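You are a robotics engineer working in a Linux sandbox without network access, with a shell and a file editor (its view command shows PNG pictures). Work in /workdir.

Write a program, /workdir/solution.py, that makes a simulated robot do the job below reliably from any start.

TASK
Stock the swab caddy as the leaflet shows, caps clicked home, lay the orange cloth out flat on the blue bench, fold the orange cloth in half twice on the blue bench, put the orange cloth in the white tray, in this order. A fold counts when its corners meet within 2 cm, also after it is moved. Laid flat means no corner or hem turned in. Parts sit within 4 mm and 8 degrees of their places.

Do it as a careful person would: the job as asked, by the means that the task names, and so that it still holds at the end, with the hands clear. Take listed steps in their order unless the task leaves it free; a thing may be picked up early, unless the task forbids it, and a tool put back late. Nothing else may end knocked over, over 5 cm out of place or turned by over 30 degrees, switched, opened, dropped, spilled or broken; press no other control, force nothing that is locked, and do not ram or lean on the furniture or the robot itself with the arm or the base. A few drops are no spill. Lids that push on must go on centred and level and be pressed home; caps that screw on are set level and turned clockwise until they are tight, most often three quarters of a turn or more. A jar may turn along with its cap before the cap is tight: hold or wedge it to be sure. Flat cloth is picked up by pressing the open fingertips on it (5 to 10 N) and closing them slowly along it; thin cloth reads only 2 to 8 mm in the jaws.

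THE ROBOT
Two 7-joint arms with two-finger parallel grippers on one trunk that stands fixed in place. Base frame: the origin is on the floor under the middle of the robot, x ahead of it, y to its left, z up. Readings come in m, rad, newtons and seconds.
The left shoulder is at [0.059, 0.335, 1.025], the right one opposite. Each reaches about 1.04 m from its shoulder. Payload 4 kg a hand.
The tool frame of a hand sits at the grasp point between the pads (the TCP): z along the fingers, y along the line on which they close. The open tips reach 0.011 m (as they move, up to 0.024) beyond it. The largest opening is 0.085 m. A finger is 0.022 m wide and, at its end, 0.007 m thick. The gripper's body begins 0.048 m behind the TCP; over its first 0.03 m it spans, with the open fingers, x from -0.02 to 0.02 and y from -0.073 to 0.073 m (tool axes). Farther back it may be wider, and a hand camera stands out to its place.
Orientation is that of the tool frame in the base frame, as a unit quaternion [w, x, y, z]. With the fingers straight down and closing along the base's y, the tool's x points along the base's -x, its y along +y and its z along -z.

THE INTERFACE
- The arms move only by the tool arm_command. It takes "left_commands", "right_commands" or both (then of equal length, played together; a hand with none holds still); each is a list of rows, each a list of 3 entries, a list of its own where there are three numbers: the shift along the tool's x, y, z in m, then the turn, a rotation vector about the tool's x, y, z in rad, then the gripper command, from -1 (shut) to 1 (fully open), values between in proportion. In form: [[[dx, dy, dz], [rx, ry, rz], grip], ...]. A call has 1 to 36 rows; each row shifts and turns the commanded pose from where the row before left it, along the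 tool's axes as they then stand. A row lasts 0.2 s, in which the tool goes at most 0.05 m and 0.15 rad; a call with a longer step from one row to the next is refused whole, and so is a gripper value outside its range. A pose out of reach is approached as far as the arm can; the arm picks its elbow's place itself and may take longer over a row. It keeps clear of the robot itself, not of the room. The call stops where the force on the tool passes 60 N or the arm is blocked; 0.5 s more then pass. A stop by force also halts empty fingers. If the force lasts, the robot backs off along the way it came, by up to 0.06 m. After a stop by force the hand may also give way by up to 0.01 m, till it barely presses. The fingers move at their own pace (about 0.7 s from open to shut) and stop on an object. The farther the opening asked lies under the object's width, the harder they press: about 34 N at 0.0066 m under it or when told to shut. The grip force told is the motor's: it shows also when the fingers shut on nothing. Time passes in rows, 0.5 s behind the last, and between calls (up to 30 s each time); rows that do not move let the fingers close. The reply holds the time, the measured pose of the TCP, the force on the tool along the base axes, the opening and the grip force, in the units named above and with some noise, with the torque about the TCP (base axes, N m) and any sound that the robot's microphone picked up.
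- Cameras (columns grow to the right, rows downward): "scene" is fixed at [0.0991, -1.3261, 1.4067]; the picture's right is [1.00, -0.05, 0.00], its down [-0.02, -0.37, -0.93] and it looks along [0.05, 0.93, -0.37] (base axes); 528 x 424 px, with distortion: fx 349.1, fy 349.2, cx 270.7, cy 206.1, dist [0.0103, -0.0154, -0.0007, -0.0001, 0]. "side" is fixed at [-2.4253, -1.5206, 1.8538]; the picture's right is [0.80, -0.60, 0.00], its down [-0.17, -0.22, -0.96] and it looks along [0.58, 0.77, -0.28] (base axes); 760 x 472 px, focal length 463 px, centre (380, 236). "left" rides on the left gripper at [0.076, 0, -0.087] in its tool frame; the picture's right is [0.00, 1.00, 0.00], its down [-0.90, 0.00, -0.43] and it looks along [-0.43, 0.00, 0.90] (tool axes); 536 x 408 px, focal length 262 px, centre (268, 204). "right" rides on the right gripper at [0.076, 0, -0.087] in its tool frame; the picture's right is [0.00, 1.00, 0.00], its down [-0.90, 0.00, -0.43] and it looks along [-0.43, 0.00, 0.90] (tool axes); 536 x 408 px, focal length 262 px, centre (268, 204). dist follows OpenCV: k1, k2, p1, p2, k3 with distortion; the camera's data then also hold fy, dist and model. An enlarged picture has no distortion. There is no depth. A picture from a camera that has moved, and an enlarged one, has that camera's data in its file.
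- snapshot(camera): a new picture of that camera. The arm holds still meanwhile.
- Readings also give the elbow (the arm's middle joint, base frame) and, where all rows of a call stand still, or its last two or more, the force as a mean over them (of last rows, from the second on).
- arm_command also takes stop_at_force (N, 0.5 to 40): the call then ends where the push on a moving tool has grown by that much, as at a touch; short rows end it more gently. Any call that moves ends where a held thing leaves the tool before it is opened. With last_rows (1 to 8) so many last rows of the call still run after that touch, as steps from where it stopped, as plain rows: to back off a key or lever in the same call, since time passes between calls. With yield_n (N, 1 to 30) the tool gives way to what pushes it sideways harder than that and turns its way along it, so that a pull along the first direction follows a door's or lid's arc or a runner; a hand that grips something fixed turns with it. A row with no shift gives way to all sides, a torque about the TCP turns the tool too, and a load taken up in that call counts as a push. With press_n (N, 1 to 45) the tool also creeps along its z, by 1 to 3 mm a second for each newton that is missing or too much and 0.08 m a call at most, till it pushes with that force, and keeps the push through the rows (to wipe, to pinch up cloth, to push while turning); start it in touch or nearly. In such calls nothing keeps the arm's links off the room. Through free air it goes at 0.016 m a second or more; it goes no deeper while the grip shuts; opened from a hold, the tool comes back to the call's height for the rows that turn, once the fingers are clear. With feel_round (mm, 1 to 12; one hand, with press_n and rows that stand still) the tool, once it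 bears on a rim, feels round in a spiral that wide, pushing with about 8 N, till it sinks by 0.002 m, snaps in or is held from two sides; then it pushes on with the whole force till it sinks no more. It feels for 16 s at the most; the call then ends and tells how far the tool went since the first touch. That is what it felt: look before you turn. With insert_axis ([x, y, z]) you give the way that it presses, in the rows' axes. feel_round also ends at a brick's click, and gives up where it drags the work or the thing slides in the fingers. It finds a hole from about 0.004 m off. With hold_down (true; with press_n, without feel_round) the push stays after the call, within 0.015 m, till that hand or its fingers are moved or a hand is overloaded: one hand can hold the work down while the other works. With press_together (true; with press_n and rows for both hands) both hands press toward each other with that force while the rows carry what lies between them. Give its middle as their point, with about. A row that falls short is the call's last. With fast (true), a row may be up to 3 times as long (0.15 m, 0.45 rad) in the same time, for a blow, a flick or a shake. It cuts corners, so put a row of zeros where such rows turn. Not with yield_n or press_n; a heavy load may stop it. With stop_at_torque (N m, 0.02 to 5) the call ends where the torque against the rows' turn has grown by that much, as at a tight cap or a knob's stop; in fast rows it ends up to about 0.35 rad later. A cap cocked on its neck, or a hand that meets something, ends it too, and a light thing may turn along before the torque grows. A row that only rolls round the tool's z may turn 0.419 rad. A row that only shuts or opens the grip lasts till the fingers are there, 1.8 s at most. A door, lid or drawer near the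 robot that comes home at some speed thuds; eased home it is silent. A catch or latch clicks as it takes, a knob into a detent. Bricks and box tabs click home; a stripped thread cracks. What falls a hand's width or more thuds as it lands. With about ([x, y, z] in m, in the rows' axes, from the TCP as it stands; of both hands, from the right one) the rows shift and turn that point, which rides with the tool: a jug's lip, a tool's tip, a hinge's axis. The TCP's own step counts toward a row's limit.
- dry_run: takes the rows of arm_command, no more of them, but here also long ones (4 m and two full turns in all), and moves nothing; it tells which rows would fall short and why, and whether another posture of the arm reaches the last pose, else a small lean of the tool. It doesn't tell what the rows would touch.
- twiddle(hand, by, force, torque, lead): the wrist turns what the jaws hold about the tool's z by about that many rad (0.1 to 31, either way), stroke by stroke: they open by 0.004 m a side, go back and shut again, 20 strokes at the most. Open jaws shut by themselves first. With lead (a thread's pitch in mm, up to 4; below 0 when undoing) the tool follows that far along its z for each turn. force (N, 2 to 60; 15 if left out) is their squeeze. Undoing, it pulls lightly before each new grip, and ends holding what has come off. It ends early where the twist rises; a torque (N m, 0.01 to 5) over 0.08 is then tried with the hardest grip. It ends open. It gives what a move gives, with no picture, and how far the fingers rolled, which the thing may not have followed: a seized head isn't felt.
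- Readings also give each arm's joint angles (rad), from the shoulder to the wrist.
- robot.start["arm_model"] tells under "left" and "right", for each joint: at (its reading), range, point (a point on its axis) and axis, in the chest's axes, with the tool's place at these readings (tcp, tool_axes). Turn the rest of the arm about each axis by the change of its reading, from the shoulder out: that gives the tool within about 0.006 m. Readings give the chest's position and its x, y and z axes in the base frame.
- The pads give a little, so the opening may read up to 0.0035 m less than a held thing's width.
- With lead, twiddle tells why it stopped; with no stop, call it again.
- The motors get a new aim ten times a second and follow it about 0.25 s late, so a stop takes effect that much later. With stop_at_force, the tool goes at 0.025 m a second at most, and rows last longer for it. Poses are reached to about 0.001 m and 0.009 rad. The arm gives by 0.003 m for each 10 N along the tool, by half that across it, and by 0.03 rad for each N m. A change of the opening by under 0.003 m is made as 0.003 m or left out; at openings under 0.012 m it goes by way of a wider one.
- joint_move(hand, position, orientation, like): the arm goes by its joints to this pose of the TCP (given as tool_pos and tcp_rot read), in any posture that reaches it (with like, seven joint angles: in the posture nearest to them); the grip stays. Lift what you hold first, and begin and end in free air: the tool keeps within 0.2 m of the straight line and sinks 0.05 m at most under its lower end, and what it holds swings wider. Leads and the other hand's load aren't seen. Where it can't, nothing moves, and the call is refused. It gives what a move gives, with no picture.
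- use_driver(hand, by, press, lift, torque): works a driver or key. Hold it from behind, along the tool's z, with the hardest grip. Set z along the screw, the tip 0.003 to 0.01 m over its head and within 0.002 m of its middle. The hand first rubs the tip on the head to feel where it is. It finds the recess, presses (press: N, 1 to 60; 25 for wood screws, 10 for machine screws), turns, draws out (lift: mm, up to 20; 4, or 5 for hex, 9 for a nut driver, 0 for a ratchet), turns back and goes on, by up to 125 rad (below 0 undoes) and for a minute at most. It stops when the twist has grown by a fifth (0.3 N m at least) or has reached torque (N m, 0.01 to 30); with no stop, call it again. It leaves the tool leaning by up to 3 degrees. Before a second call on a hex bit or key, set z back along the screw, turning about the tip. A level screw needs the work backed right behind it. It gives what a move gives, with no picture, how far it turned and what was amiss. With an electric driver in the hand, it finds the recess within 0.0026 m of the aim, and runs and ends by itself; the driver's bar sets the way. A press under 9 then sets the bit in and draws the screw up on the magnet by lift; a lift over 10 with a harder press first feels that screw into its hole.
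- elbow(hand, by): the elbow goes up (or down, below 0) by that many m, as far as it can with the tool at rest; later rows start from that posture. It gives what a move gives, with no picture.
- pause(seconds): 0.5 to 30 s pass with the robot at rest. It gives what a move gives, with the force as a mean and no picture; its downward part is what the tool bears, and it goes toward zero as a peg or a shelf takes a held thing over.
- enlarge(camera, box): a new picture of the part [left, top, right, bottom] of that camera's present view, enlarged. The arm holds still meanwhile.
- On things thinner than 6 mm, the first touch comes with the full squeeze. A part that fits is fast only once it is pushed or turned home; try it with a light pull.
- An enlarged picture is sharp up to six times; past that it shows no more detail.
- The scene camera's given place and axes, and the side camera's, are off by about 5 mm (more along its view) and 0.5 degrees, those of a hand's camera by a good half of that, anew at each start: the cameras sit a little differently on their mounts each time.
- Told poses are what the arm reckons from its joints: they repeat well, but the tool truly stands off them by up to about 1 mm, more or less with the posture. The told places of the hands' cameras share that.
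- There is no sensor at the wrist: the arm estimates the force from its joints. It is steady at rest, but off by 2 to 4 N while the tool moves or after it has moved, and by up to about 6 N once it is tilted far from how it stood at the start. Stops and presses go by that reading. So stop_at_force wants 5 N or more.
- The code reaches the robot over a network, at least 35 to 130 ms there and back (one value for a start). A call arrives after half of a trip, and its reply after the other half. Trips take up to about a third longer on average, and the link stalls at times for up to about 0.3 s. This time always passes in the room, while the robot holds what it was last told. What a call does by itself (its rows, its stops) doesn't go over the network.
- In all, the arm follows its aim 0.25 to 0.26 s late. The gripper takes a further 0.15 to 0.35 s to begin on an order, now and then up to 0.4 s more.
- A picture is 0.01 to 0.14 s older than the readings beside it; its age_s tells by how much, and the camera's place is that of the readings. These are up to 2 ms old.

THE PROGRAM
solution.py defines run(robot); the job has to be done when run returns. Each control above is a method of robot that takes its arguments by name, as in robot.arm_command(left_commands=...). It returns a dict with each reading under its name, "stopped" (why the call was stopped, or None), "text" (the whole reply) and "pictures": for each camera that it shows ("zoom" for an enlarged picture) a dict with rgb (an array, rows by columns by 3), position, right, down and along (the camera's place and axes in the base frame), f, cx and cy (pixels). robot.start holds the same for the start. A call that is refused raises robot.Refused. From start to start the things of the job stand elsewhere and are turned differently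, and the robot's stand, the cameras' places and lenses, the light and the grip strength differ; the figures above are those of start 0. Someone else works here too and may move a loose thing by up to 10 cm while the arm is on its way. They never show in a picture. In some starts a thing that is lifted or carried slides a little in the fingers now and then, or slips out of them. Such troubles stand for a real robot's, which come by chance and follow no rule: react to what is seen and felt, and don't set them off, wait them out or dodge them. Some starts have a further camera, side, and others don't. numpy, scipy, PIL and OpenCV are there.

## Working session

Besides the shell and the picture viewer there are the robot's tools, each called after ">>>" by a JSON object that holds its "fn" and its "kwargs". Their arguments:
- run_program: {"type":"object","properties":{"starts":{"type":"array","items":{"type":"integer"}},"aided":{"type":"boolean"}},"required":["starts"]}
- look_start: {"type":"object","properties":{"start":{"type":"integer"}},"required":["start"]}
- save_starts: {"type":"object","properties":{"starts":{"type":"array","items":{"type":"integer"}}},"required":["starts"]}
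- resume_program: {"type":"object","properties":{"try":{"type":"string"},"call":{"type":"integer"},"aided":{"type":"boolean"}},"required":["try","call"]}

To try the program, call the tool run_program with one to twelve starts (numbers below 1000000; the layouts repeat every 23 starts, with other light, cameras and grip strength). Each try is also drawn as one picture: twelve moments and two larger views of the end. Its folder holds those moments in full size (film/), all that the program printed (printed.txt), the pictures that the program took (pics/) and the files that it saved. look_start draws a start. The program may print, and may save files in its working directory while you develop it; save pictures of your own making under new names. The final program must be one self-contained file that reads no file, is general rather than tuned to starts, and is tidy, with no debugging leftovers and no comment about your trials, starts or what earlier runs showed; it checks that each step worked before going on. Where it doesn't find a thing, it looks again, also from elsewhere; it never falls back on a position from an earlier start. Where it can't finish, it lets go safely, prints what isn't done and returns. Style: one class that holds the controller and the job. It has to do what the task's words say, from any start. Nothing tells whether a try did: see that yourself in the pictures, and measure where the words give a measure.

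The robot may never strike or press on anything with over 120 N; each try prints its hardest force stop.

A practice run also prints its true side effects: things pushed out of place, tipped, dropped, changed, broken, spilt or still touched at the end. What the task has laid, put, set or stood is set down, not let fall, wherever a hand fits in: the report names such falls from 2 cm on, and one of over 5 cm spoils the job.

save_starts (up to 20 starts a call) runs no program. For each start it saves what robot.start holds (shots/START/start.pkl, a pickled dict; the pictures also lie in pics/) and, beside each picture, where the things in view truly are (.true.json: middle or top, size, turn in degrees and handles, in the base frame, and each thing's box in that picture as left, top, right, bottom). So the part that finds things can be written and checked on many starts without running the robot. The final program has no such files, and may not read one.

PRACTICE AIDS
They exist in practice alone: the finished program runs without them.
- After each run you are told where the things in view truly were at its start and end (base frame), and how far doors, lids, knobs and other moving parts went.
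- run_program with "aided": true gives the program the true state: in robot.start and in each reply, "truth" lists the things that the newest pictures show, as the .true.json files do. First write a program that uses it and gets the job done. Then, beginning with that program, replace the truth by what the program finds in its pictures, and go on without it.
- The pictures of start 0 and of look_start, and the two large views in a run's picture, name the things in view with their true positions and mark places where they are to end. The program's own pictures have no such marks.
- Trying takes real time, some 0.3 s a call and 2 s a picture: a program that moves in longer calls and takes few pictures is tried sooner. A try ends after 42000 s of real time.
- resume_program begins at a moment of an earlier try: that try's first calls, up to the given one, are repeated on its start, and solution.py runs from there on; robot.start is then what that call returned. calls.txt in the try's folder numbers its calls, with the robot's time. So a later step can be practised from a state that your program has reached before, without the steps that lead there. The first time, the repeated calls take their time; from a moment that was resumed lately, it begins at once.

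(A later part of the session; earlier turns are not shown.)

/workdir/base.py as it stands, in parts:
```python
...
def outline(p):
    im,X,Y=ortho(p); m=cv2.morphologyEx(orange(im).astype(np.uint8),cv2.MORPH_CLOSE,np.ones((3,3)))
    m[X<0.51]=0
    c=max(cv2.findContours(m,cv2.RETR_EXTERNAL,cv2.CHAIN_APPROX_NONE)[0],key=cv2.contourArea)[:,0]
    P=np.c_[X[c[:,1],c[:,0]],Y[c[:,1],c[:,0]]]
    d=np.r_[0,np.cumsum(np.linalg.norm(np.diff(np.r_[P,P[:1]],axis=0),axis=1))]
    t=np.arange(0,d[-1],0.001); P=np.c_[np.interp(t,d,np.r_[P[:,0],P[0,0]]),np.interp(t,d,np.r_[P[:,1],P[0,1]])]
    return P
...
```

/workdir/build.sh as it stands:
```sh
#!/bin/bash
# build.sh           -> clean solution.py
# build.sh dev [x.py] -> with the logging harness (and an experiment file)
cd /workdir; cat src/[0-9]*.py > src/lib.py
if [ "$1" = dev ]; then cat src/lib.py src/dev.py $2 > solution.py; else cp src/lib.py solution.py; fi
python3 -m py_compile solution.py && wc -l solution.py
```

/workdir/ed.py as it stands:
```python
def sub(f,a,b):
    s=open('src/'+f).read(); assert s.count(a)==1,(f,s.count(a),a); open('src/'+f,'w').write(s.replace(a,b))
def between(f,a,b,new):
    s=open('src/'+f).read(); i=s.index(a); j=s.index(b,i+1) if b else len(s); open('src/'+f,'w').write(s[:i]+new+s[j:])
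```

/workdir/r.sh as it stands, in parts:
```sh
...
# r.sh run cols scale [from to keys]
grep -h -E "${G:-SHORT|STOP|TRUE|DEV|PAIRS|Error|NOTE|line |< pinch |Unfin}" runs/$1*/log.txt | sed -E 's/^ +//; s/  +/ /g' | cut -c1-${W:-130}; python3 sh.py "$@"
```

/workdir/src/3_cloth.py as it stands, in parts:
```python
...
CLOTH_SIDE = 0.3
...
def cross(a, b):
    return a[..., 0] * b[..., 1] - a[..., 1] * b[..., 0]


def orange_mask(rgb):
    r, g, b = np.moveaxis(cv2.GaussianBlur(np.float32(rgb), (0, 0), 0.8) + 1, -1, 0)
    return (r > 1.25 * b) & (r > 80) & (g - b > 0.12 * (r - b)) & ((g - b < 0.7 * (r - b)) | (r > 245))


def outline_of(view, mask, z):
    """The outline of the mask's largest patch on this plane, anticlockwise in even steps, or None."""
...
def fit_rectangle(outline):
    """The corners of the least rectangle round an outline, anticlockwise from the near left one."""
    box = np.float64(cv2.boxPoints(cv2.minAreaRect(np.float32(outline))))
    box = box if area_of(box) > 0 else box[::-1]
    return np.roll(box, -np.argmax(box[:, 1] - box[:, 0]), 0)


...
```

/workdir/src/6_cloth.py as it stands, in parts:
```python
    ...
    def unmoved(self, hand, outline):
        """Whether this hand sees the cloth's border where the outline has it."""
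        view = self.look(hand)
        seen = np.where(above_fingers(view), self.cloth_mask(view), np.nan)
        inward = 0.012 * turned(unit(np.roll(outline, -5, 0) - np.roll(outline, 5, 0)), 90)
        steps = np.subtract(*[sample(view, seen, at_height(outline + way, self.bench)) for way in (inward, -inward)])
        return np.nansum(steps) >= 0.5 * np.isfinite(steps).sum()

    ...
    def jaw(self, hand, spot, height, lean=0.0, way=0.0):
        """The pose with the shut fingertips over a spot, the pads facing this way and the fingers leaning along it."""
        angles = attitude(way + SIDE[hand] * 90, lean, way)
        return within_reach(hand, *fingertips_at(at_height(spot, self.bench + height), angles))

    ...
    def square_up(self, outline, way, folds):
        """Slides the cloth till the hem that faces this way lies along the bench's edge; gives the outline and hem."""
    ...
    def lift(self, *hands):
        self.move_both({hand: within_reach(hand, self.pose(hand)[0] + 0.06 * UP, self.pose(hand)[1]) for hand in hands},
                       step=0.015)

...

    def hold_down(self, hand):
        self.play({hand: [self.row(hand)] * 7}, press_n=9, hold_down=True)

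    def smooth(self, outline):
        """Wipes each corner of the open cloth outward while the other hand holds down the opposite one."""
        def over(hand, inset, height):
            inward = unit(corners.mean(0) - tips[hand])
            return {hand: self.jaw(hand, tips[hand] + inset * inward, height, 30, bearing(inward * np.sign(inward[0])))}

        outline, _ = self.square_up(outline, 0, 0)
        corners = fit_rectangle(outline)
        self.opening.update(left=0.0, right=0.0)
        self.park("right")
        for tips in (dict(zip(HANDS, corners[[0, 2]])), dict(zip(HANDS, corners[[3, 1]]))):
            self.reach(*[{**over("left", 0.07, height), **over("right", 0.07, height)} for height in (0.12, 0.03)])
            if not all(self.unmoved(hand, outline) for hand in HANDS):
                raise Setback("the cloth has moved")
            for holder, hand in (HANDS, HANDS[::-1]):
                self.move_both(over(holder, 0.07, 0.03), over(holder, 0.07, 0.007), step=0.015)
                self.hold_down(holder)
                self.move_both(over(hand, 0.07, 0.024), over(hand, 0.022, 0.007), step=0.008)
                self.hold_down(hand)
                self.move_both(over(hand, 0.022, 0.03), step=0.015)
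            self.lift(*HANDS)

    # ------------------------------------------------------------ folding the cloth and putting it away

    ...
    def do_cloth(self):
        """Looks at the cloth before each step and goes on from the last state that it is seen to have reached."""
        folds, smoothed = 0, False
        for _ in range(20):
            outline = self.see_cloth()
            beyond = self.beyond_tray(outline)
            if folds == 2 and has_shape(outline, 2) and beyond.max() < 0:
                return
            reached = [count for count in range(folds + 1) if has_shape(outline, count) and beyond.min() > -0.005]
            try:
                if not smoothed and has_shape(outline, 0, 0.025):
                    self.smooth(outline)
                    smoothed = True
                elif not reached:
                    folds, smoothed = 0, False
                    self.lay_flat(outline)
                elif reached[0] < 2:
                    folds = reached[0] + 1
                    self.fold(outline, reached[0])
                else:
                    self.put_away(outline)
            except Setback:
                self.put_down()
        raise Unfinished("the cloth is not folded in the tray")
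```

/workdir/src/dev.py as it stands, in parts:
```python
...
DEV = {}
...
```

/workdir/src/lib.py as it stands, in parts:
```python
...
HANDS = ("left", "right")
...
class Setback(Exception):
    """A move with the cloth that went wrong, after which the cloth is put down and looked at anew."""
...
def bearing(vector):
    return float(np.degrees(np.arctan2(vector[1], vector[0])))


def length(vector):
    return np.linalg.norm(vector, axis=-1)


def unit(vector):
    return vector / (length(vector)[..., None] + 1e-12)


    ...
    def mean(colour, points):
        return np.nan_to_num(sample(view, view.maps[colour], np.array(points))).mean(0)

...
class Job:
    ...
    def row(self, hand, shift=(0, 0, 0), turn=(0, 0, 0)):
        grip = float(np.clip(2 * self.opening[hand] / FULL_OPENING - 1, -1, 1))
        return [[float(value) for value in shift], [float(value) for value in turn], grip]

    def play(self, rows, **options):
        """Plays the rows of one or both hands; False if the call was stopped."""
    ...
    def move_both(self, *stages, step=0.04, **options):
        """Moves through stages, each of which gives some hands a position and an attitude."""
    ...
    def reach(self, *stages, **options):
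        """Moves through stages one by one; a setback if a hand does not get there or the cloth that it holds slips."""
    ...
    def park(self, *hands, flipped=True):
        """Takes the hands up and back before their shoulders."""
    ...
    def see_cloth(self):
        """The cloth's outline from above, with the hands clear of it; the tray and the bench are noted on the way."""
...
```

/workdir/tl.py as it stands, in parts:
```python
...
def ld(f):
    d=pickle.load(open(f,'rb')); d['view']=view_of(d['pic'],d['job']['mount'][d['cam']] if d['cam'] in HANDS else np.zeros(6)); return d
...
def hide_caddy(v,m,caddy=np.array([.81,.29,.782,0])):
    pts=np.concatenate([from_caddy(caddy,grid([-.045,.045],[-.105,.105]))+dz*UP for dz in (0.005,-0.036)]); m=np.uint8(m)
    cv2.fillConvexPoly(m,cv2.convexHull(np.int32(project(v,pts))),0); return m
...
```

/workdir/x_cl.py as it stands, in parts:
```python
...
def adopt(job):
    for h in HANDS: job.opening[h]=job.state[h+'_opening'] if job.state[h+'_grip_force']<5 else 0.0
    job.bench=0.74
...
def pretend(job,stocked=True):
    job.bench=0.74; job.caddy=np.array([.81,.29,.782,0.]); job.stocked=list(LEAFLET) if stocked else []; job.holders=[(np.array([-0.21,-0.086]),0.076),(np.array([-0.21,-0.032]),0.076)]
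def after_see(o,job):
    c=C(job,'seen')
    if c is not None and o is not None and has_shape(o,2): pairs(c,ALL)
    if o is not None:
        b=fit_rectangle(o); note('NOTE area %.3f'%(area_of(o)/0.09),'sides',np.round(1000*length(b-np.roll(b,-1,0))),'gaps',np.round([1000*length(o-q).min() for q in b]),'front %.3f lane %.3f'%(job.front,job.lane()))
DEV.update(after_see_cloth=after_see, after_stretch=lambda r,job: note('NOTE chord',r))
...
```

>>> {"fn": "resume_program", "kwargs": {"try": "057_start1", "call": 163, "aided": true}}

```text
start 1: the program ran to its end; ended at 449 s after 54 calls; force stops 0; side effects: none; picture: runs/061_start1/film.png
truly, at the start (base frame, m): alcohol spray middle [0.685, 0.375, 0.799], turned -90.0 degrees; swab tube middle [0.6, 0.375, 0.785], turned -90.0 degrees; swab tube middle [0.6, 0.325, 0.785], turned -90.0 degrees; inspection torch middle [0.685, 0.25, 0.79], turned -90.0 degrees; die brush middle [0.689, 0.19, 0.754], turned -90.0 degrees; test strip vial middle [0.733, 0.33, 0.776], turned -90.0 degrees; spray cap middle [0.685, 0.312, 0.762], turned -90.0 degrees; test swab middle [0.6, 0.257, 0.786], turned -90.0 degrees; test swab middle [0.603, 0.204, 0.786], turned -90.0 degrees; orange cloth middle [0.745, -0.082, 0.76], its own corners [[0.823, -0.037, 0.741], [0.801, -0.12, 0.741], [0.777, -0.111, 0.785], [0.708, 0.019, 0.741]], 24% lying open; blue bench top [0.81, 0.05, 0.74], turned -90.0 degrees; white tray top [0.743, -0.4, 0.744], turned -65.0 degrees; caddy board middle [0.71, 0.29, 0.769], turned -90.0 degrees; swab caddy middle [0.81, 0.29, 0.765], turned -90.0 degrees; cloth tray middle [0.743, -0.4, 0.752], turned -65.0 degrees
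truly, at the end (base frame, m): alcohol spray middle [0.685, 0.375, 0.799], turned -90.0 degrees; swab tube middle [0.6, 0.375, 0.785], turned -90.0 degrees; swab tube middle [0.6, 0.325, 0.785], turned -90.0 degrees; inspection torch middle [0.685, 0.25, 0.79], turned -90.0 degrees; die brush middle [0.689, 0.19, 0.754], turned -90.0 degrees; test strip vial middle [0.733, 0.33, 0.776], turned -90.0 degrees; spray cap middle [0.685, 0.312, 0.762], turned -90.0 degrees; test swab middle [0.6, 0.257, 0.786], turned -90.0 degrees; test swab middle [0.603, 0.204, 0.786], turned -90.0 degrees; orange cloth middle [0.697, -0.008, 0.741], its own corners [[0.839, -0.149, 0.747], [0.546, -0.156, 0.741], [0.556, 0.136, 0.741], [0.845, 0.136, 0.741]], 98% lying open; blue bench top [0.81, 0.05, 0.74], turned -90.0 degrees; white tray top [0.743, -0.4, 0.744], turned -65.0 degrees; caddy board middle [0.71, 0.29, 0.769], turned -90.0 degrees; swab caddy middle [0.81, 0.29, 0.765], turned -90.0 degrees
truly, parts that move: pink mailer front wall turns from 90 (shut) to 0 (open) degrees: 0 at the start, 0 to 0 on the way, 0 at the end; pink mailer right front ear turns from 90 (shut) to 0 (open) degrees: -0 at the start, -0 to -0 on the way, -0 at the end; pink mailer right outer wall turns from 90 (shut) to 0 (open) degrees: -0 at the start, -0 to -0 on the way, -0 at the end
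```

```bash
cd /workdir; sed -E 's/^ +//; s/  +/ /g' runs/061_start1/log.txt | grep -E "press_n|TRUE|NOTE" | cut -c1-130
```

```text
TRUE seen [[827,-160,7],[534,-159,1],[542,132,1],[829,130,1]] open 1 top 13 
NOTE area 0.944 sides [296. 295. 296. 295.] gaps [11. 5. 6. 11.] front 0.510 lane -0.025
#177 t390.4 l [0.5783, 0.0914, 0.7644] F[-1.6, 1.9, 9.5] op 0.0000 press_n=9 
TRUE left [[827,-160,8],[534,-159,1],[544,129,3],[829,130,1]] open 0.99 top 13 
#180 t395.4 r [0.8098, -0.1386, 0.763] F[-1.3, -0.7, 9.4] op 0.0000 press_n=9 
TRUE right [[833,-163,1],[536,-161,1],[544,129,2],[828,130,1]] open 1 top 15 
#184 t400.3 r [0.7761, -0.1056, 0.7628] F[-0.7, -0.4, 8.0] op 0.0000 press_n=9 
TRUE right [[835,-163,6],[539,-163,1],[544,129,1],[829,130,1]] open 1 top 16 
#187 t405.1 l [0.5411, 0.1278, 0.7646] F[-1.1, 2.1, 8.1] op 0.0000 press_n=9 
TRUE left [[836,-163,6],[540,-163,1],[541,133,0],[829,129,1]] open 1 top 16 
#198 t418.5 l [0.7783, 0.0804, 0.7645] F[-0.5, 1.0, 9.6] op 0.0000 press_n=9 
TRUE left [[835,-163,6],[541,-159,1],[546,136,1],[834,128,1]] open 1 top 18 
#201 t423.1 r [0.5428, -0.1493, 0.7633] F[-1.0, -1.8, 9.2] op 0.0000 press_n=9 
TRUE right [[835,-163,6],[543,-157,1],[547,136,1],[834,128,1]] open 1 top 18 
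#205 t427.9 r [0.5765, -0.1158, 0.7633] F[-0.5, -3.6, 7.6] op 0.0000 press_n=9 
TRUE right [[835,-163,6],[543,-157,1],[547,136,1],[834,128,1]] open 1 top 18 
#208 t432.8 l [0.8049, 0.1122, 0.7645] F[-2.2, 0.5, 8.9] op 0.0000 press_n=9 
TRUE left [[841,-148,6],[546,-154,1],[561,140,1],[851,139,1]] open 0.99 top 16 
TRUE seen [[839,-149,7],[546,-156,1],[556,136,1],[845,136,1]] open 0.98 top 10 
NOTE area 0.919 sides [296. 296. 296. 296.] gaps [13. 3. 11. 7.] front 0.510 lane -0.025
```

```bash
cd /workdir; cat > t.py <<'EOF'
from ed import *
between('3_cloth.py','def has_shape','def find_tray','''def fit_corners(outline):
    """Where the lines along the outline's four sides meet, in the order of the corners of its rectangle."""
    box = fit_rectangle(outline)
    marks = np.linspace(box, np.roll(box, -1, 0), 6)[[1, 4]]
    starts, ends = outline[length(marks[..., None, :] - outline).argmin(-1)]
    ways, before = ends - starts, np.roll(ends - starts, 1, 0)
    return starts + ways * (cross(np.roll(starts, 1, 0) - starts, before) / (cross(ways, before) + 1e-12))[:, None]


def gaps_to(outline, points):
    return length(points[..., None, :] - outline).min(-1)


def has_shape(outline, folds, slack=0.0):
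    """Whether the outline is that of the cloth halved so many times, with nothing turned in or sticking out."""
    corners = fit_corners(outline)
    border = np.linspace(corners, np.roll(corners, -1, 0), 12)
    halved = np.array([folds > 0, folds > 0, folds > 1, folds > 1])
    misses = np.sort(length(border[-1] - border[0])) - np.where(halved, CLOTH_SIDE / 2, CLOTH_SIDE) + 0.002
    return ((np.abs(misses) < np.where(halved, 0.009, 0.013) + slack / 3).all()
            and gaps_to(outline, border).max() < 0.014 + slack)


''')
EOF
python3 t.py; ./build.sh >/dev/null; cat > t1.py <<'EOF'
from tl import *
for f in sorted(glob.glob('runs/04[5-9]*/*see_cloth.pkl')+glob.glob('runs/05[2-9]*/*see_cloth.pkl')+glob.glob('runs/06*/*see_cloth.pkl')):
    d=ld(f); v=d['view']; o=outline_of(v,hide_caddy(v,orange_mask(v.rgb)),0.742)
    t=[t for t in d['truth'] or [] if t['name']=='orange cloth']
    if o is None or not t: continue
    t=t[0]; 
    if not(t['lies_open']>0.9 or has_shape(o,1,0.02) or has_shape(o,2,0.02)): continue
    q=fit_corners(o); c=np.array(t['own_corners']); near=length(q[:,None]-c[:,:2]).argmin(1)
    print(f[5:8],f[-18:-14],t['lies_open'],np.round(1000*length(q-np.roll(q,-1,0))).astype(int),'gap',np.round(1000*gaps_to(o,q)).astype(int),'z',np.round(1000*c[near,2]-740).astype(int),int(1000*gaps_to(o,np.linspace(q,np.roll(q,-1,0),12)).max()),[int(has_shape(o,k)) for k in range(3)],int(has_shape(o,0,0.025)))
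EOF
python3 t1.py | uniq -f2 | tail -48
```

```text
045 0059 0.97 [294 292 283 282] gap [2 6 5 8] z [ 1  1 12  1] 7 [0, 0, 0] 1
045 0069 0.98 [291 290 285 286] gap [2 5 4 6] z [ 1  1 12  1] 5 [0, 0, 0] 1
045 0094 0.99 [291 293 294 292] gap [0 4 4 8] z [1 1 7 1] 8 [1, 0, 0] 1
046 0098 0.99 [291 293 293 292] gap [ 1  5  3 10] z [1 1 7 1] 9 [1, 0, 0] 1
046 0108 0.99 [294 293 291 286] gap [4 5 3 8] z [-10   0   7   1] 8 [1, 0, 0] 1
047 0098 0.99 [291 294 293 294] gap [2 4 5 9] z [1 1 7 1] 9 [1, 0, 0] 1
047 0108 1.0 [294 290 291 290] gap [5 4 3 8] z [-7  0  7  1] 8 [1, 0, 0] 1
047 0147 0.51 [293 145 296 147] gap [5 4 3 2] z [23  5  6 15] 5 [0, 1, 0] 0
048 0151 0.51 [295 148 293 144] gap [4 5 3 0] z [23  5  6 15] 5 [0, 1, 0] 0
048 0161 0.52 [290 145 296 146] gap [2 5 3 3] z [14  5  6 10] 4 [0, 1, 0] 0
052 0100 0.99 [291 293 292 293] gap [ 2  4  3 10] z [1 1 7 1] 9 [1, 0, 0] 1
052 0119 1.0 [292 291 294 289] gap [3 6 4 9] z [-7 -3  7  1] 9 [1, 0, 0] 1
052 0166 0.51 [297 145 295 146] gap [5 5 2 1] z [15  4  6  6] 4 [0, 1, 0] 0
052 0172 0.51 [296 143 295 146] gap [4 4 1 1] z [15  4  6  6] 4 [0, 1, 0] 0
052 0191 0.5 [145 294 144 296] gap [3 3 4 2] z [-5 -3  6  6] 3 [0, 1, 0] 0
052 0208 0.5 [146 293 143 298] gap [3 4 3 1] z [-5 -3  6  6] 4 [0, 1, 0] 0
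052 0225 0.5 [145 293 145 297] gap [2 5 3 3] z [-5 -3  6  6] 5 [0, 1, 0] 0
053 0194 0.5 [146 293 143 297] gap [3 5 3 0] z [-5 -3  6  6] 4 [0, 1, 0] 0
053 0236 0.26 [149 149 146 148] gap [2 6 2 3] z [13 14  1 13] 6 [0, 0, 1] 0
053 0242 0.26 [151 151 145 148] gap [1 7 2 3] z [13 14  1 13] 7 [0, 0, 1] 0
053 0261 0.27 [151 152 145 147] gap [3 5 4 3] z [13 14  1 13] 5 [0, 0, 1] 0
053 0280 0.27 [150 150 147 148] gap [2 5 3 4] z [13 14  1 13] 5 [0, 0, 1] 0
055 0150 0.98 [291 294 291 269] gap [4 4 3 1] z [-20  -4   4  26] 3 [0, 0, 0] 0
055 0167 0.96 [292 288 290 258] gap [2 4 2 2] z [-24  -6   4  22] 5 [0, 0, 0] 0
055 0184 0.93 [294 286 290 240] gap [2 3 2 1] z [-36 -10   4  22] 3 [0, 0, 0] 0
057 0099 0.99 [290 292 294 293] gap [ 2  3  4 10] z [1 1 7 1] 9 [1, 0, 0] 1
057 0116 0.99 [291 290 294 293] gap [ 3  3  3 15] z [1 1 8 1] 15 [0, 0, 0] 1
057 0163 0.99 [292 291 293 291] gap [3 4 4 9] z [1 1 7 1] 8 [1, 0, 0] 1
058 0168 1.0 [294 290 293 295] gap [ 9  4  3 11] z [1 1 7 1] 10 [1, 0, 0] 1
059 0168 1.0 [293 289 293 294] gap [ 9  3  3 11] z [1 1 7 1] 10 [1, 0, 0] 1
059 0201 0.96 [286 292 294 294] gap [ 7  3  2 21] z [1 1 6 1] 20 [0, 0, 0] 1
059 0248 0.99 [293 293 292 295] gap [4 3 2 9] z [1 1 5 1] 9 [1, 0, 0] 1
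059 0281 0.99 [292 294 298 294] gap [ 4  2  3 16] z [1 1 5 1] 15 [0, 0, 0] 1
059 0324 1.0 [292 294 293 293] gap [23  3  2  1] z [32  5  1  5] 23 [0, 0, 0] 1
059 0431 1.0 [288 296 292 290] gap [1 3 5 9] z [ 5  1  2 30] 9 [1, 0, 0] 1
059 0464 0.97 [290 293 286 292] gap [2 2 4 5] z [ 6  1  1 21] 5 [1, 0, 0] 1
059 0515 0.52 [291 146 297 144] gap [3 3 2 3] z [1 3 1 5] 3 [0, 1, 0] 0
059 0532 0.51 [142 293 146 295] gap [1 5 2 2] z [5 5 1 1] 4 [0, 1, 0] 0
059 0581 0.27 [147 147 149 150] gap [4 2 2 3] z [2 8 1 2] 4 [0, 0, 1] 0
059 0628 0.25 [140 145 154 151] gap [5 4 5 5] z [ 7  5 12  7] 5 [0, 0, 1] 0
060 0168 1.0 [294 290 293 294] gap [ 8  3  4 10] z [1 1 7 1] 9 [1, 0, 0] 1
060 0215 0.95 [285 286 288 287] gap [ 5  5  1 11] z [1 1 6 1] 10 [1, 0, 0] 1
061 0168 1.0 [294 292 292 293] gap [9 3 4 9] z [1 1 7 1] 9 [1, 0, 0] 1
061 0217 0.98 [290 291 287 288] gap [1 5 1 8] z [1 1 7 1] 7 [1, 0, 0] 1
```

```bash
cd /workdir; cat > t.py <<'EOF'
from ed import *
sub('3_cloth.py','''    misses = np.sort(length(border[-1] - border[0])) - np.where(halved, CLOTH_SIDE / 2, CLOTH_SIDE) + 0.002
    return ((np.abs(misses) < np.where(halved, 0.009, 0.013) + slack / 3).all()
''','''    misses = np.sort(length(border[-1] - border[0])) - (CLOTH_SIDE - 0.007) / (1 + halved)
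    return ((np.abs(misses) < np.where(halved, 0.009, 0.013) + slack / 3).all()
''')
sub('3_cloth.py','def has_shape','''def curled_corners(outline):
    """Which corners of the open cloth fall short of where its sides meet."""
    return np.flatnonzero(gaps_to(outline, fit_corners(outline)) > 0.0075)


def has_shape''')
f='6_cloth.py'
between(f,'    def hold_down','    # ------------------------------------------------------------ folding','''    def hold_down(self, hand):
        self.play({hand: [self.row(hand)] * 8}, press_n=9, hold_down=True)

    def smooth(self, outline):
        """Strokes each curled corner outward and presses it flat, while the other hand holds the cloth down."""
        def over(hand, inset, height):
            inward = unit(corners.mean(0) - tips[hand])
            return {hand: self.jaw(hand, tips[hand] + inset * inward, height, 30, bearing(inward * np.sign(inward[0])))}

        outline, _ = self.square_up(outline, 0, 0)
        corners = fit_corners(outline)
        self.opening.update(left=0.0, right=0.0)
        self.park("right")
        for index in curled_corners(outline):
            hand, holder = HANDS[::-1] if index in (1, 2) else HANDS
            tips = {hand: corners[index], holder: corners[index - 2]}
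            self.reach(*[{**over(hand, 0.07, height), **over(holder, 0.07, height)} for height in (0.12, 0.03)])
            if not all(self.unmoved(each, outline) for each in HANDS):
                raise Setback("the cloth has moved")
            self.move_both(over(holder, 0.07, 0.007), step=0.015)
            self.hold_down(holder)
            self.move_both(over(hand, 0.07, 0.022), over(hand, 0.022, 0.011), step=0.008)
            self.hold_down(hand)
            self.lift(*HANDS)

''')
sub(f,'if not smoothed and has_shape(outline, 0, 0.025):','if not smoothed and has_shape(outline, 0, 0.025) and len(curled_corners(outline)):')
sub(f,'if folds == 2 and has_shape(outline, 2) and beyond.max() < 0:','if folds == 2 and has_shape(outline, 2, 0.01) and beyond.max() < 0.005:')
EOF
python3 t.py; cat > x1.py <<'EOF'
def main(job):
    pretend(job,False); adopt(job); job.do_cloth()
DEV.update(main=main)
EOF
sed -i 's/b=fit_rectangle(o); note/b=fit_corners(o); note/' x_cl.py; ./build.sh dev "x_cl.py x1.py"
```

```text
1700 solution.py
```

>>> {"fn": "run_program", "kwargs": {"starts": [2,5,12,22], "aided": true}}

```text
start 2: the program ran to its end; ended at 1174 s after 609 calls; force stops 0; side effects: none; picture: runs/062_start2/film.png
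truly, at the start (base frame, m): alcohol spray middle [0.685, 0.375, 0.799], turned -90.0 degrees; swab tube middle [0.6, 0.375, 0.785], turned -90.0 degrees; swab tube middle [0.6, 0.325, 0.785], turned -90.0 degrees; inspection torch middle [0.685, 0.25, 0.79], turned -90.0 degrees; die brush middle [0.689, 0.19, 0.754], turned -90.0 degrees; test strip vial middle [0.733, 0.33, 0.776], turned -90.0 degrees; spray cap middle [0.685, 0.312, 0.762], turned -90.0 degrees; test swab middle [0.6, 0.257, 0.786], turned -90.0 degrees; test swab middle [0.603, 0.204, 0.786], turned -90.0 degrees; orange cloth middle [0.745, -0.082, 0.76], its own corners [[0.823, -0.037, 0.741], [0.801, -0.12, 0.741], [0.777, -0.111, 0.785], [0.708, 0.019, 0.741]], 24% lying open; blue bench top [0.81, 0.05, 0.74], turned -90.0 degrees; white tray top [0.707, -0.367, 0.744], turned -63.0 degrees; caddy board middle [0.71, 0.29, 0.769], turned -90.0 degrees; cloth tray middle [0.707, -0.367, 0.752], turned -63.0 degrees; swab caddy middle [0.81, 0.29, 0.765], turned -90.0 degrees
truly, at the end (base frame, m): alcohol spray middle [0.687, 0.376, 0.799], turned -90.0 degrees; swab tube middle [0.602, 0.327, 0.785], turned -90.0 degrees; inspection torch middle [0.686, 0.251, 0.79], turned -90.0 degrees; die brush middle [0.689, 0.191, 0.754], turned -90.0 degrees; test strip vial middle [0.735, 0.331, 0.776], turned -90.0 degrees; spray cap middle [0.687, 0.313, 0.762], turned -91.0 degrees; orange cloth middle [0.709, -0.372, 0.748], its own corners [[0.672, -0.464, 0.747], [0.676, -0.468, 0.746], [0.678, -0.462, 0.758], [0.681, -0.444, 0.748]], 27% lying open; blue bench top [0.81, 0.05, 0.74], turned -90.0 degrees; white tray top [0.707, -0.367, 0.744], turned -63.0 degrees; caddy board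 middle [0.711, 0.291, 0.769], turned -90.0 degrees; cloth tray middle [0.707, -0.367, 0.752], turned -63.0 degrees; swab caddy middle [0.811, 0.29, 0.765], turned -90.0 degrees
truly, parts that move: pink mailer right outer wall turns from 90 (shut) to 0 (open) degrees: -0 at the start, -0 to -0 on the way, -0 at the end; pink mailer back wall turns from 90 (shut) to 0 (open) degrees: -0 at the start, -0 to -0 on the way, -0 at the end; sanitiser spray trigger turns from 0 (shut) to 20 (open) degrees: -0 at the start, -0 to -0 on the way, -0 at the end; pink mailer left outer wall turns from 90 (shut) to 0 (open) degrees: -0 at the start, -0 to -0 on the way, -0 at the end; pink mailer left inner wall turns from 90 (shut) to 0 (open) degrees: 0 at the start, 0 to 0 on the way, 0 at the end; pink mailer lid turns from 90 (shut) to 0 (open) degrees: -0 at the start, -0 to -0 on the way, -0 at the end; pink mailer left lid wing turns from 90 (shut) to 0 (open) degrees: 0 at the start, 0 to 0 on the way, 0 at the end

start 5: the program ran to its end; ended at 2224 s after 1116 calls; force stops 0; side effects: none; picture: runs/062_start5/film.png
truly, at the start (base frame, m): alcohol spray middle [0.685, 0.375, 0.799], turned -90.0 degrees; swab tube middle [0.6, 0.375, 0.785], turned -90.0 degrees; swab tube middle [0.6, 0.325, 0.785], turned -90.0 degrees; inspection torch middle [0.685, 0.25, 0.79], turned -90.0 degrees; die brush middle [0.689, 0.19, 0.754], turned -90.0 degrees; test strip vial middle [0.733, 0.33, 0.776], turned -90.0 degrees; spray cap middle [0.685, 0.312, 0.762], turned -90.0 degrees; test swab middle [0.6, 0.257, 0.786], turned -90.0 degrees; test swab middle [0.603, 0.204, 0.786], turned -90.0 degrees; orange cloth middle [0.745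, -0.082, 0.76], its own corners [[0.823, -0.037, 0.741], [0.801, -0.12, 0.741], [0.777, -0.111, 0.785], [0.708, 0.019, 0.741]], 24% lying open; blue bench top [0.81, 0.05, 0.74], turned -90.0 degrees; white tray top [0.718, -0.308, 0.744], turned -70.0 degrees; caddy board middle [0.71, 0.29, 0.769], turned -90.0 degrees; cloth tray middle [0.718, -0.308, 0.752], turned -70.0 degrees; swab caddy middle [0.81, 0.29, 0.765], turned -90.0 degrees
truly, at the end (base frame, m): alcohol spray middle [0.685, 0.375, 0.799], turned -90.0 degrees; swab tube middle [0.6, 0.375, 0.785], turned -90.0 degrees; swab tube middle [0.6, 0.325, 0.785], turned -90.0 degrees; inspection torch middle [0.685, 0.25, 0.79], turned -90.0 degrees; die brush middle [0.689, 0.19, 0.754], turned -90.0 degrees; test strip vial middle [0.733, 0.33, 0.776], turned -90.0 degrees; spray cap middle [0.685, 0.312, 0.762], turned -90.0 degrees; test swab middle [0.602, 0.259, 0.786], turned -99.0 degrees; test swab middle [0.599, 0.208, 0.786], turned -90.0 degrees; orange cloth middle [0.682, -0.014, 0.743], its own corners [[0.814, -0.172, 0.741], [0.809, 0.112, 0.741], [0.547, 0.145, 0.741], [0.528, -0.14, 0.744]], 96% lying open; blue bench top [0.81, 0.05, 0.74], turned -90.0 degrees; white tray top [0.718, -0.308, 0.744], turned -70.0 degrees; caddy board middle [0.71, 0.29, 0.769], turned -90.0 degrees; cloth tray middle [0.718, -0.308, 0.752], turned -70.0 degrees; swab caddy middle [0.81, 0.29, 0.765], turned -90.0 degrees
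truly, parts that move: pink mailer right front ear turns from 90 (shut) to 0 (open) degrees: -0 at the start, -0 to -0 on the way, -0 at the end; pink mailer front wall turns from 90 (shut) to 0 (open) degrees: 0 at the start, 0 to 0 on the way, 0 at the end

start 12: the program ran to its end; ended at 2010 s after 1023 calls; force stops 0; side effects: none; picture: runs/062_start12/film.png
truly, at the start (base frame, m): alcohol spray middle [0.685, 0.375, 0.799], turned -90.0 degrees; swab tube middle [0.6, 0.375, 0.785], turned -90.0 degrees; swab tube middle [0.6, 0.325, 0.785], turned -90.0 degrees; inspection torch middle [0.685, 0.25, 0.79], turned -90.0 degrees; die brush middle [0.689, 0.19, 0.754], turned -90.0 degrees; test strip vial middle [0.733, 0.33, 0.776], turned -90.0 degrees; spray cap middle [0.685, 0.312, 0.762], turned -90.0 degrees; test swab middle [0.6, 0.257, 0.786], turned -90.0 degrees; test swab middle [0.603, 0.204, 0.786], turned -90.0 degrees; orange cloth middle [0.745, -0.082, 0.76], its own corners [[0.823, -0.037, 0.741], [0.801, -0.12, 0.741], [0.777, -0.111, 0.785], [0.708, 0.019, 0.741]], 24% lying open; blue bench top [0.81, 0.05, 0.74], turned -90.0 degrees; white tray top [0.697, -0.402, 0.744], turned -66.0 degrees; caddy board middle [0.71, 0.29, 0.769], turned -90.0 degrees; cloth tray middle [0.697, -0.402, 0.752], turned -66.0 degrees; swab caddy middle [0.81, 0.29, 0.765], turned -90.0 degrees
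truly, at the end (base frame, m): alcohol spray middle [0.685, 0.375, 0.799], turned -90.0 degrees; swab tube middle [0.6, 0.375, 0.785], turned -90.0 degrees; swab tube middle [0.6, 0.325, 0.785], turned -90.0 degrees; inspection torch middle [0.685, 0.25, 0.79], turned -90.0 degrees; die brush middle [0.689, 0.19, 0.754], turned -90.0 degrees; test strip vial middle [0.733, 0.33, 0.776], turned -90.0 degrees; spray cap middle [0.685, 0.312, 0.762], turned -90.0 degrees; test swab middle [0.6, 0.257, 0.786], turned -90.0 degrees; test swab middle [0.6, 0.207, 0.786], turned -89.0 degrees; orange cloth middle [0.692, -0.019, 0.743], its own corners [[0.54, 0.117, 0.741], [0.551, -0.16, 0.745], [0.843, -0.16, 0.746], [0.824, 0.117, 0.743]], 96% lying open; blue bench top [0.81, 0.05, 0.74], turned -90.0 degrees; white tray top [0.697, -0.402, 0.744], turned -66.0 degrees; caddy board middle [0.71, 0.29, 0.769], turned -90.0 degrees; cloth tray middle [0.697, -0.402, 0.752], turned -66.0 degrees; swab caddy middle [0.81, 0.29, 0.765], turned -90.0 degrees
truly, parts that move: pink mailer front wall turns from 90 (shut) to 0 (open) degrees: 0 at the start, 0 to 0 on the way, 0 at the end

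start 22: the program ran to its end; ended at 2351 s after 1060 calls; force stops 0; side effects: none; picture: runs/062_start22/film.png
truly, at the start (base frame, m): alcohol spray middle [0.685, 0.375, 0.799], turned -90.0 degrees; swab tube middle [0.6, 0.375, 0.785], turned -90.0 degrees; swab tube middle [0.6, 0.325, 0.785], turned -90.0 degrees; inspection torch middle [0.685, 0.25, 0.79], turned -90.0 degrees; die brush middle [0.689, 0.19, 0.754], turned -90.0 degrees; test strip vial middle [0.733, 0.33, 0.776], turned -90.0 degrees; spray cap middle [0.685, 0.312, 0.762], turned -90.0 degrees; test swab middle [0.599, 0.258, 0.786], turned -90.0 degrees; test swab middle [0.602, 0.204, 0.786], turned -90.0 degrees; orange cloth middle [0.745, -0.079, 0.761], its own corners [[0.823, -0.037, 0.741], [0.801, -0.12, 0.741], [0.774, -0.11, 0.792], [0.707, 0.02, 0.742]], 22% lying open; white tray top [0.714, -0.301, 0.744], turned -67.0 degrees; cloth tray middle [0.714, -0.301, 0.752], turned -67.0 degrees
truly, at the end (base frame, m): alcohol spray middle [0.685, 0.375, 0.799], turned -90.0 degrees; swab tube middle [0.6, 0.375, 0.785], turned -90.0 degrees; swab tube middle [0.6, 0.325, 0.785], turned -90.0 degrees; inspection torch middle [0.685, 0.25, 0.79], turned -90.0 degrees; die brush middle [0.688, 0.19, 0.754], turned -90.0 degrees; test strip vial middle [0.733, 0.33, 0.776], turned -90.0 degrees; spray cap middle [0.685, 0.312, 0.762], turned -90.0 degrees; test swab middle [0.598, 0.259, 0.786], turned -90.0 degrees; test swab middle [0.599, 0.208, 0.786], turned -151.0 degrees; orange cloth middle [0.802, -0.03, 0.752], its own corners [[0.8, 0.155, 0.758], [0.713, -0.042, 0.759], [0.775, -0.171, 0.746], [0.774, -0.072, 0.746]], 35%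 lying open; white tray top [0.714, -0.301, 0.744], turned -67.0 degrees; swab caddy middle [0.81, 0.29, 0.765], turned -90.0 degrees; caddy board middle [0.71, 0.29, 0.769], turned -90.0 degrees; pink mailer middle [0.785, 0.137, 0.501], turned -90.0 degrees; cloth tray middle [0.714, -0.301, 0.752], turned -67.0 degrees; caddy leaflet middle [0.998, 0.417, 0.873], turned -89.0 degrees
truly, parts that move: pink mailer front wall turns from 90 (shut) to 0 (open) degrees: 0 at the start, 0 to 0 on the way, 0 at the end; pink mailer left outer wall turns from 90 (shut) to 0 (open) degrees: -0 at the start, -0 to -0 on the way, -0 at the end
```

```bash
cd /workdir; for s in 2 5; do echo "== $s"; grep -hE "SHORT|STOP|TRUE seen|PAIRS|Error|NOTE (Set|area)|^> (lay|fold|smo|put_a)|^  > (open_up|hang)|Unfin" runs/062_start$s/log.txt | sed -E 's/^ +//; s/  +/ /g; s/front.*//; s/TRUE seen //; s/NOTE //; s/<\([0-9]+, 2\)>//; s/hang \[.*/hang/' | cut -c1-110 | awk '{ if ($0 ~ /^\[\[/) printf "\n%s", $0; else printf " | %s", $0 }'; echo; done
```

```text
== 2

[[823,-37,1],[801,-120,1],[777,-111,45],[708,19,1]] open 0.24 top 58  | area 0.218 sides [112. 158. 196. 142.] gaps [ 2. 3. 22. 21.]  | > lay_flat  | > open_up  | #33 t80.1 l [0.5595, 0.0975, 1.0934] F[-0.8, -2.0, -0.6] op 0.0022 r [0.5607, -0.1473, 1.0937] F[0.4, 1.0, -0.
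[[507,-127,1],[552,-199,1],[702,10,2],[627,123,2]] open 0.39 top 44  | area 0.362 sides [364. 120. 286. 168.] gaps [15. 51. 8. 78.]  | > lay_flat  | > open_up  | #101 t221.9 l [0.5597, 0.1039, 1.0932] F[-0.7, 0.7, -0.7] op 0.0022 r [0.5613, -0.1538, 1.0948] F[0.0, -0.4, - | Setback the corner was not pinched | #132 t285.4 r [0.6088, 0.1451, 0.9553] F[1.5, 0.2, -1.2] op 0.0000 SHORT right (row 5: the arm would meet the 
[[669,4,1],[806,-21,20],[729,-81,1],[513,-24,1]] open 0.41 top 39  | area 0.389 sides [148. 224. 153. 372.] gaps [45. 10. 41. 31.]  | > lay_flat  | > open_up  | #171 t382.0 l [0.5595, 0.1389, 1.0947] F[-1.2, -2.4, -1.1] op 0.0019 r [0.5609, -0.188, 1.0942] F[0.8, 2.3, 0.
[[790,-122,1],[689,108,1],[489,122,-6],[559,-131,1]] open 0.8 top 30  | area 0.758 sides [290. 261. 272. 241.] gaps [11. 19. 5. 22.]  | > lay_flat 
[[797,-166,1],[733,79,1],[503,120,1],[536,-143,1]] open 0.92 top 17  | area 0.879 sides [287. 290. 285. 274.] gaps [ 5. 17. 3. 30.] 
[[820,-172,1],[763,73,1],[527,112,1],[559,-149,1]] open 0.93 top 13  | area 0.890 sides [284. 288. 288. 286.] gaps [ 6. 16. 2. 34.]  | > hang | Setback the hem was not gripped
[[786,-172,1],[734,74,1],[523,125,1],[518,-141,1]] open 0.91 top 20  | area 0.870 sides [289. 298. 288. 260.] gaps [ 3. 24. 1. 33.]  | > lay_flat 
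[[541,-182,1],[784,-109,1],[821,111,1],[533,101,1]] open 0.9 top 25  | area 0.871 sides [289. 287. 266. 289.] gaps [ 9. 1. 31. 4.]  | > hang
[[545,-175,1],[793,-112,1],[799,130,1],[545,104,1]] open 0.95 top 20  | area 0.919 sides [295. 299. 289. 273.] gaps [17. 2. 35. 3.]  | > smooth 
[[550,-174,1],[797,-115,1],[794,130,1],[535,118,1]] open 0.97 top 17  | area 0.934 sides [293. 298. 296. 277.] gaps [ 6. 1. 36. 2.]  | > lay_flat  | > hang
[[860,-176,2],[587,-137,33],[579,135,5],[856,104,10]] open 0.99 top 33  | area 0.960 sides [296. 297. 294. 294.] gaps [ 3. 27. 2. 10.]  | > smooth 
[[863,-175,2],[574,-144,22],[592,144,5],[869,106,10]] open 1 top 22  | area 0.966 sides [294. 295. 298. 296.] gaps [ 2. 4. 2. 12.]  | > fold  0 | > hang
[[544,-175,1],[541,-170,4],[544,122,12],[558,107,1]] open 0.5 top 13  | area 0.486 sides [296. 147. 300. 147.] gaps [0. 1. 3. 3.]  | > fold  1
[[836,-95,1],[832,-96,4],[539,-92,12],[554,-79,1]] open 0.51 top 12  | area 0.484 sides [147. 297. 145. 300.] gaps [3. 2. 2. 2.]  | > hang
[[569,-96,2],[573,-101,1],[570,-98,13],[582,-83,4]] open 0.27 top 20  | PAIRS 6/6 19/21 18/18 4/13 2/11 20/20 | area 0.247 sides [151. 149. 148. 148.] gaps [1. 4. 2. 3.]  | > put_away 
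[[672,-464,7],[676,-468,6],[678,-462,18],[681,-444,8]] open 0.27 top 19  | PAIRS 6/6 18/21 22/22 6/14 6/13 25/25 | area 0.253 sides [150. 150. 151. 151.] gaps [3. 4. 3. 3.] 
== 5

[[823,-37,1],[801,-120,1],[777,-111,45],[708,19,1]] open 0.24 top 58  | area 0.223 sides [114. 157. 200. 144.] gaps [ 2. 3. 19. 22.]  | > lay_flat  | > open_up  | #33 t81.8 l [0.5592, 0.1263, 1.0943] F[-0.6, -1.9, 0.0] op 0.0026 r [0.5597, -0.125, 1.0948] F[0.7, 1.8, 4.0]  | #64 t157.1 l [0.5596, 0.1304, 1.0938] F[0.2, 0.1, -0.3] op 0.0023 r [0.561, -0.1297, 1.0952] F[2.7, -1.4, 2.1] | Setback the cloth slipped
[[652,-27,14],[496,29,5],[742,-18,1],[834,12,4]] open 0.4 top 49  | area 0.387 sides [158. 272. 134. 295.] gaps [13. 49. 4. 17.]  | > lay_flat  | > open_up  | #102 t242.2 l [0.559, 0.1374, 1.0937] F[0.3, -2.1, 1.5] op 0.0020 r [0.5593, -0.1341, 1.0956] F[-0.3, 1.5, 1.9 | #125 t288.8 l [0.5646, 0.1538, 1.0931] F[0.2, -0.1, 1.5] op 0.0000 r [0.5638, -0.1476, 1.0924] F[1.7, -1.6, 1. | Setback the cloth slipped
[[555,44,1],[679,-10,1],[831,-1,1],[661,29,1]] open 0.32 top 54  | area 0.295 sides [125. 217. 119. 300.] gaps [ 9. 16. 13. 42.]  | > lay_flat  | > open_up  | #163 t372.3 l [0.5599, 0.1644, 1.0945] F[0.6, 0.6, 0.1] op 0.0017 r [0.5586, -0.1598, 1.0937] F[0.6, 0.3, -0.1 | Setback the cloth slipped
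[[827,-3,10],[666,65,3],[508,-26,-55],[629,-13,13]] open 0.36 top 43  | area 0.331 sides [106. 356. 101. 265.] gaps [15. 11. 19. 18.]  | > lay_flat  | > open_up  | #201 t461.6 l [0.5596, 0.1309, 1.0952] F[0.7, -2.2, -0.7] op 0.0023 r [0.5586, -0.1296, 1.0944] F[0.5, 0.5, 2. | #224 t508.3 l [0.5503, 0.1096, 1.097] F[0.1, -10.3, -0.2] op 0.0023 r [0.5412, -0.0961, 1.0982] F[0.3, 8.4, 0. | Setback a hand did not get to its place
[[662,28,1],[835,96,1],[777,-99,15],[614,-58,1]] open 0.45 top 37  | area 0.427 sides [160. 203. 260. 219.] gaps [ 5. 10. 5. 30.]  | > lay_flat  | > open_up  | #261 t593.6 l [0.56, 0.1233, 1.0951] F[0.1, -1.2, 0.3] op 0.0043 r [0.5607, -0.1198, 1.0947] F[1.3, -0.9, 0.5]
[[601,197,26],[780,-12,23],[546,-112,1],[696,80,5]] open 0.56 top 28  | area 0.553 sides [352. 308. 300. 59.] gaps [ 2. 51. 13. 9.]  | > lay_flat  | > open_up  | Setback the corner cannot be reached
[[597,1,1],[664,-59,1],[809,-47,7],[652,-11,4]] open 0.33 top 57  | area 0.296 sides [146. 230. 113. 294.] gaps [18. 48. 14. 32.]  | > lay_flat  | > open_up  | #365 t814.5 l [0.5588, 0.1205, 1.0943] F[1.2, -1.6, 1.3] op 0.0026 r [0.561, -0.1165, 1.093] F[0.8, 0.6, 1.2] 
[[877,121,1],[680,-49,1],[753,-174,1],[692,-60,1]] open 0.41 top 38  | area 0.397 sides [185. 169. 325. 182.] gaps [ 2. 50. 34. 3.]  | > lay_flat  | > open_up  | #414 t923.9 l [0.5601, 0.1312, 1.0941] F[-0.3, -2.2, -0.2] op 0.0023 r [0.56, -0.1287, 1.0947] F[1.6, 1.4, 1.1 | Setback the corner was not pinched
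[[657,-12,15],[843,-16,1],[700,-23,1],[511,-40,14]] open 0.45 top 42  | area 0.434 sides [154. 319. 121. 284.] gaps [39. 37. 35. 25.]  | > lay_flat  | > open_up  | #482 t1070.3 l [0.5596, 0.1771, 1.0948] F[-0.4, 1.4, 0.5] op 0.0017 r [0.5597, -0.1725, 1.0956] F[1.2, -1.7, 2 | #507 t1120.3 l [0.4025, 0.1489, 1.0422] F[-0.6, 0.7, 1.2] op 0.0000 r [0.4012, -0.1461, 1.0432] F[1.3, -2.3, 1 | Setback the cloth slipped
[[669,54,21],[810,-17,1],[665,25,1],[524,-20,4]] open 0.39 top 48  | area 0.376 sides [196. 207. 205. 285.] gaps [ 9. 44. 6. 40.]  | > lay_flat  | > open_up  | Setback the corner cannot be reached
[[646,24,9],[824,1,1],[603,-20,11],[604,-2,13]] open 0.24 top 47  | area 0.228 sides [169. 173. 122. 200.] gaps [ 7. 14. 5. 12.]  | > lay_flat  | > open_up  | #574 t1264.4 l [0.5594, 0.1228, 1.0943] F[0.5, -2.3, -0.1] op 0.0043 r [0.5588, -0.1183, 1.0948] F[-0.2, 0.3, 
[[777,-100,18],[853,102,5],[626,107,1],[690,-173,13]] open 0.69 top 28  | area 0.673 sides [296. 188. 283. 239.] gaps [ 1. 9. 6. 11.]  | > lay_flat  | > hang
[[821,-144,1],[802,146,1],[532,148,1],[531,-142,11]] open 0.98 top 16  | area 0.934 sides [292. 296. 297. 276.] gaps [1. 3. 5. 1.]  | > lay_flat  | > hang | Setback the hem was not gripped
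[[784,-147,1],[777,145,1],[515,148,1],[494,-142,11]] open 0.94 top 18  | area 0.914 sides [292. 298. 297. 260.] gaps [2. 5. 7. 2.]  | > lay_flat 
[[820,-143,1],[788,145,1],[513,124,1],[533,-164,11]] open 0.95 top 16  | area 0.915 sides [292. 282. 298. 273.] gaps [1. 3. 2. 4.] 
[[822,-144,1],[806,144,1],[528,137,1],[535,-152,11]] open 0.95 top 16  | area 0.917 sides [293. 280. 298. 274.] gaps [1. 3. 2. 3.]  | > hang | Setback the hem was not gripped
[[780,-149,1],[779,143,1],[497,137,1],[513,-152,12]] open 0.93 top 21  | area 0.905 sides [295. 273. 293. 275.] gaps [3. 1. 4. 3.]  | > lay_flat 
[[801,-148,1],[800,141,1],[525,151,2],[515,-138,12]] open 0.95 top 16  | area 0.914 sides [293. 282. 296. 274.] gaps [1. 3. 1. 3.] 
[[804,-150,1],[804,139,1],[536,154,2],[516,-136,12]] open 0.93 top 16  | area 0.908 sides [293. 282. 297. 269.] gaps [1. 2. 2. 4.] 
[[819,-147,1],[807,141,1],[532,140,1],[532,-149,12]] open 0.94 top 16  | area 0.910 sides [294. 282. 297. 270.] gaps [0. 4. 2. 3.]  | > hang | Setback the hem was not gripped
[[782,-149,1],[773,143,1],[504,137,1],[510,-154,10]] open 0.93 top 18  | area 0.898 sides [291. 280. 294. 267.] gaps [1. 3. 5. 3.]  | > lay_flat 
[[805,-148,1],[793,141,1],[518,141,1],[519,-148,10]] open 0.94 top 16  | area 0.913 sides [292. 282. 297. 273.] gaps [0. 2. 2. 3.]  | > hang | Setback the hem was not gripped
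[[780,-149,1],[778,143,1],[512,142,1],[515,-149,10]] open 0.91 top 22  | area 0.881 sides [294. 272. 294. 265.] gaps [2. 1. 5. 1.]  | > lay_flat 
[[799,-146,1],[792,144,1],[514,146,1],[515,-144,10]] open 0.94 top 16  | area 0.914 sides [294. 280. 296. 275.] gaps [0. 4. 1. 3.] 
[[818,-148,1],[807,141,1],[532,142,1],[530,-146,10]] open 0.95 top 16  | area 0.915 sides [292. 282. 299. 272.] gaps [1. 2. 3. 3.]  | > hang | Setback the hem was not gripped
[[781,-149,1],[775,143,1],[511,140,1],[513,-151,11]] open 0.91 top 21  | area 0.884 sides [291. 275. 295. 263.] gaps [1. 3. 5. 3.]  | > lay_flat 
[[803,-146,1],[789,142,1],[514,140,1],[516,-149,11]] open 0.94 top 16  | area 0.917 sides [291. 283. 298. 273.] gaps [1. 3. 2. 3.] 
[[820,-146,1],[809,143,1],[531,142,1],[533,-147,11]] open 0.94 top 16  | area 0.917 sides [291. 280. 299. 274.] gaps [1. 2. 3. 3.]  | > hang | Setback the cloth slipped | #1018 t2005.2 r [0.5079, -0.1964, 1.0654] F[2.2, -2.7, 2.6] op 0.0000 STOP stopped (right hand): the held thin
[[493,-44,-48],[704,8,1],[823,25,7],[646,-20,1]] open 0.35 top 27  | area 0.318 sides [ 90. 337. 89. 336.] gaps [ 7. 12. 29. 30.]  | > lay_flat  | > open_up  | #1055 t2095.7 l [0.5596, 0.1733, 1.0947] F[1.3, -1.5, 0.8] op 0.0023 r [0.5586, -0.1731, 1.0941] F[0.9, 0.3, 1
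[[812,-173,2],[806,111,1],[544,144,1],[532,-138,1]] open 0.96 top 14  | area 0.933 sides [294. 279. 299. 290.] gaps [ 5. 13. 4. 11.]  | > smooth  | Setback the cloth has moved | raise Unfinished("the cloth is not folded in the tray") | <run_path>.Unfinished: the cloth is not folded in the tray
```

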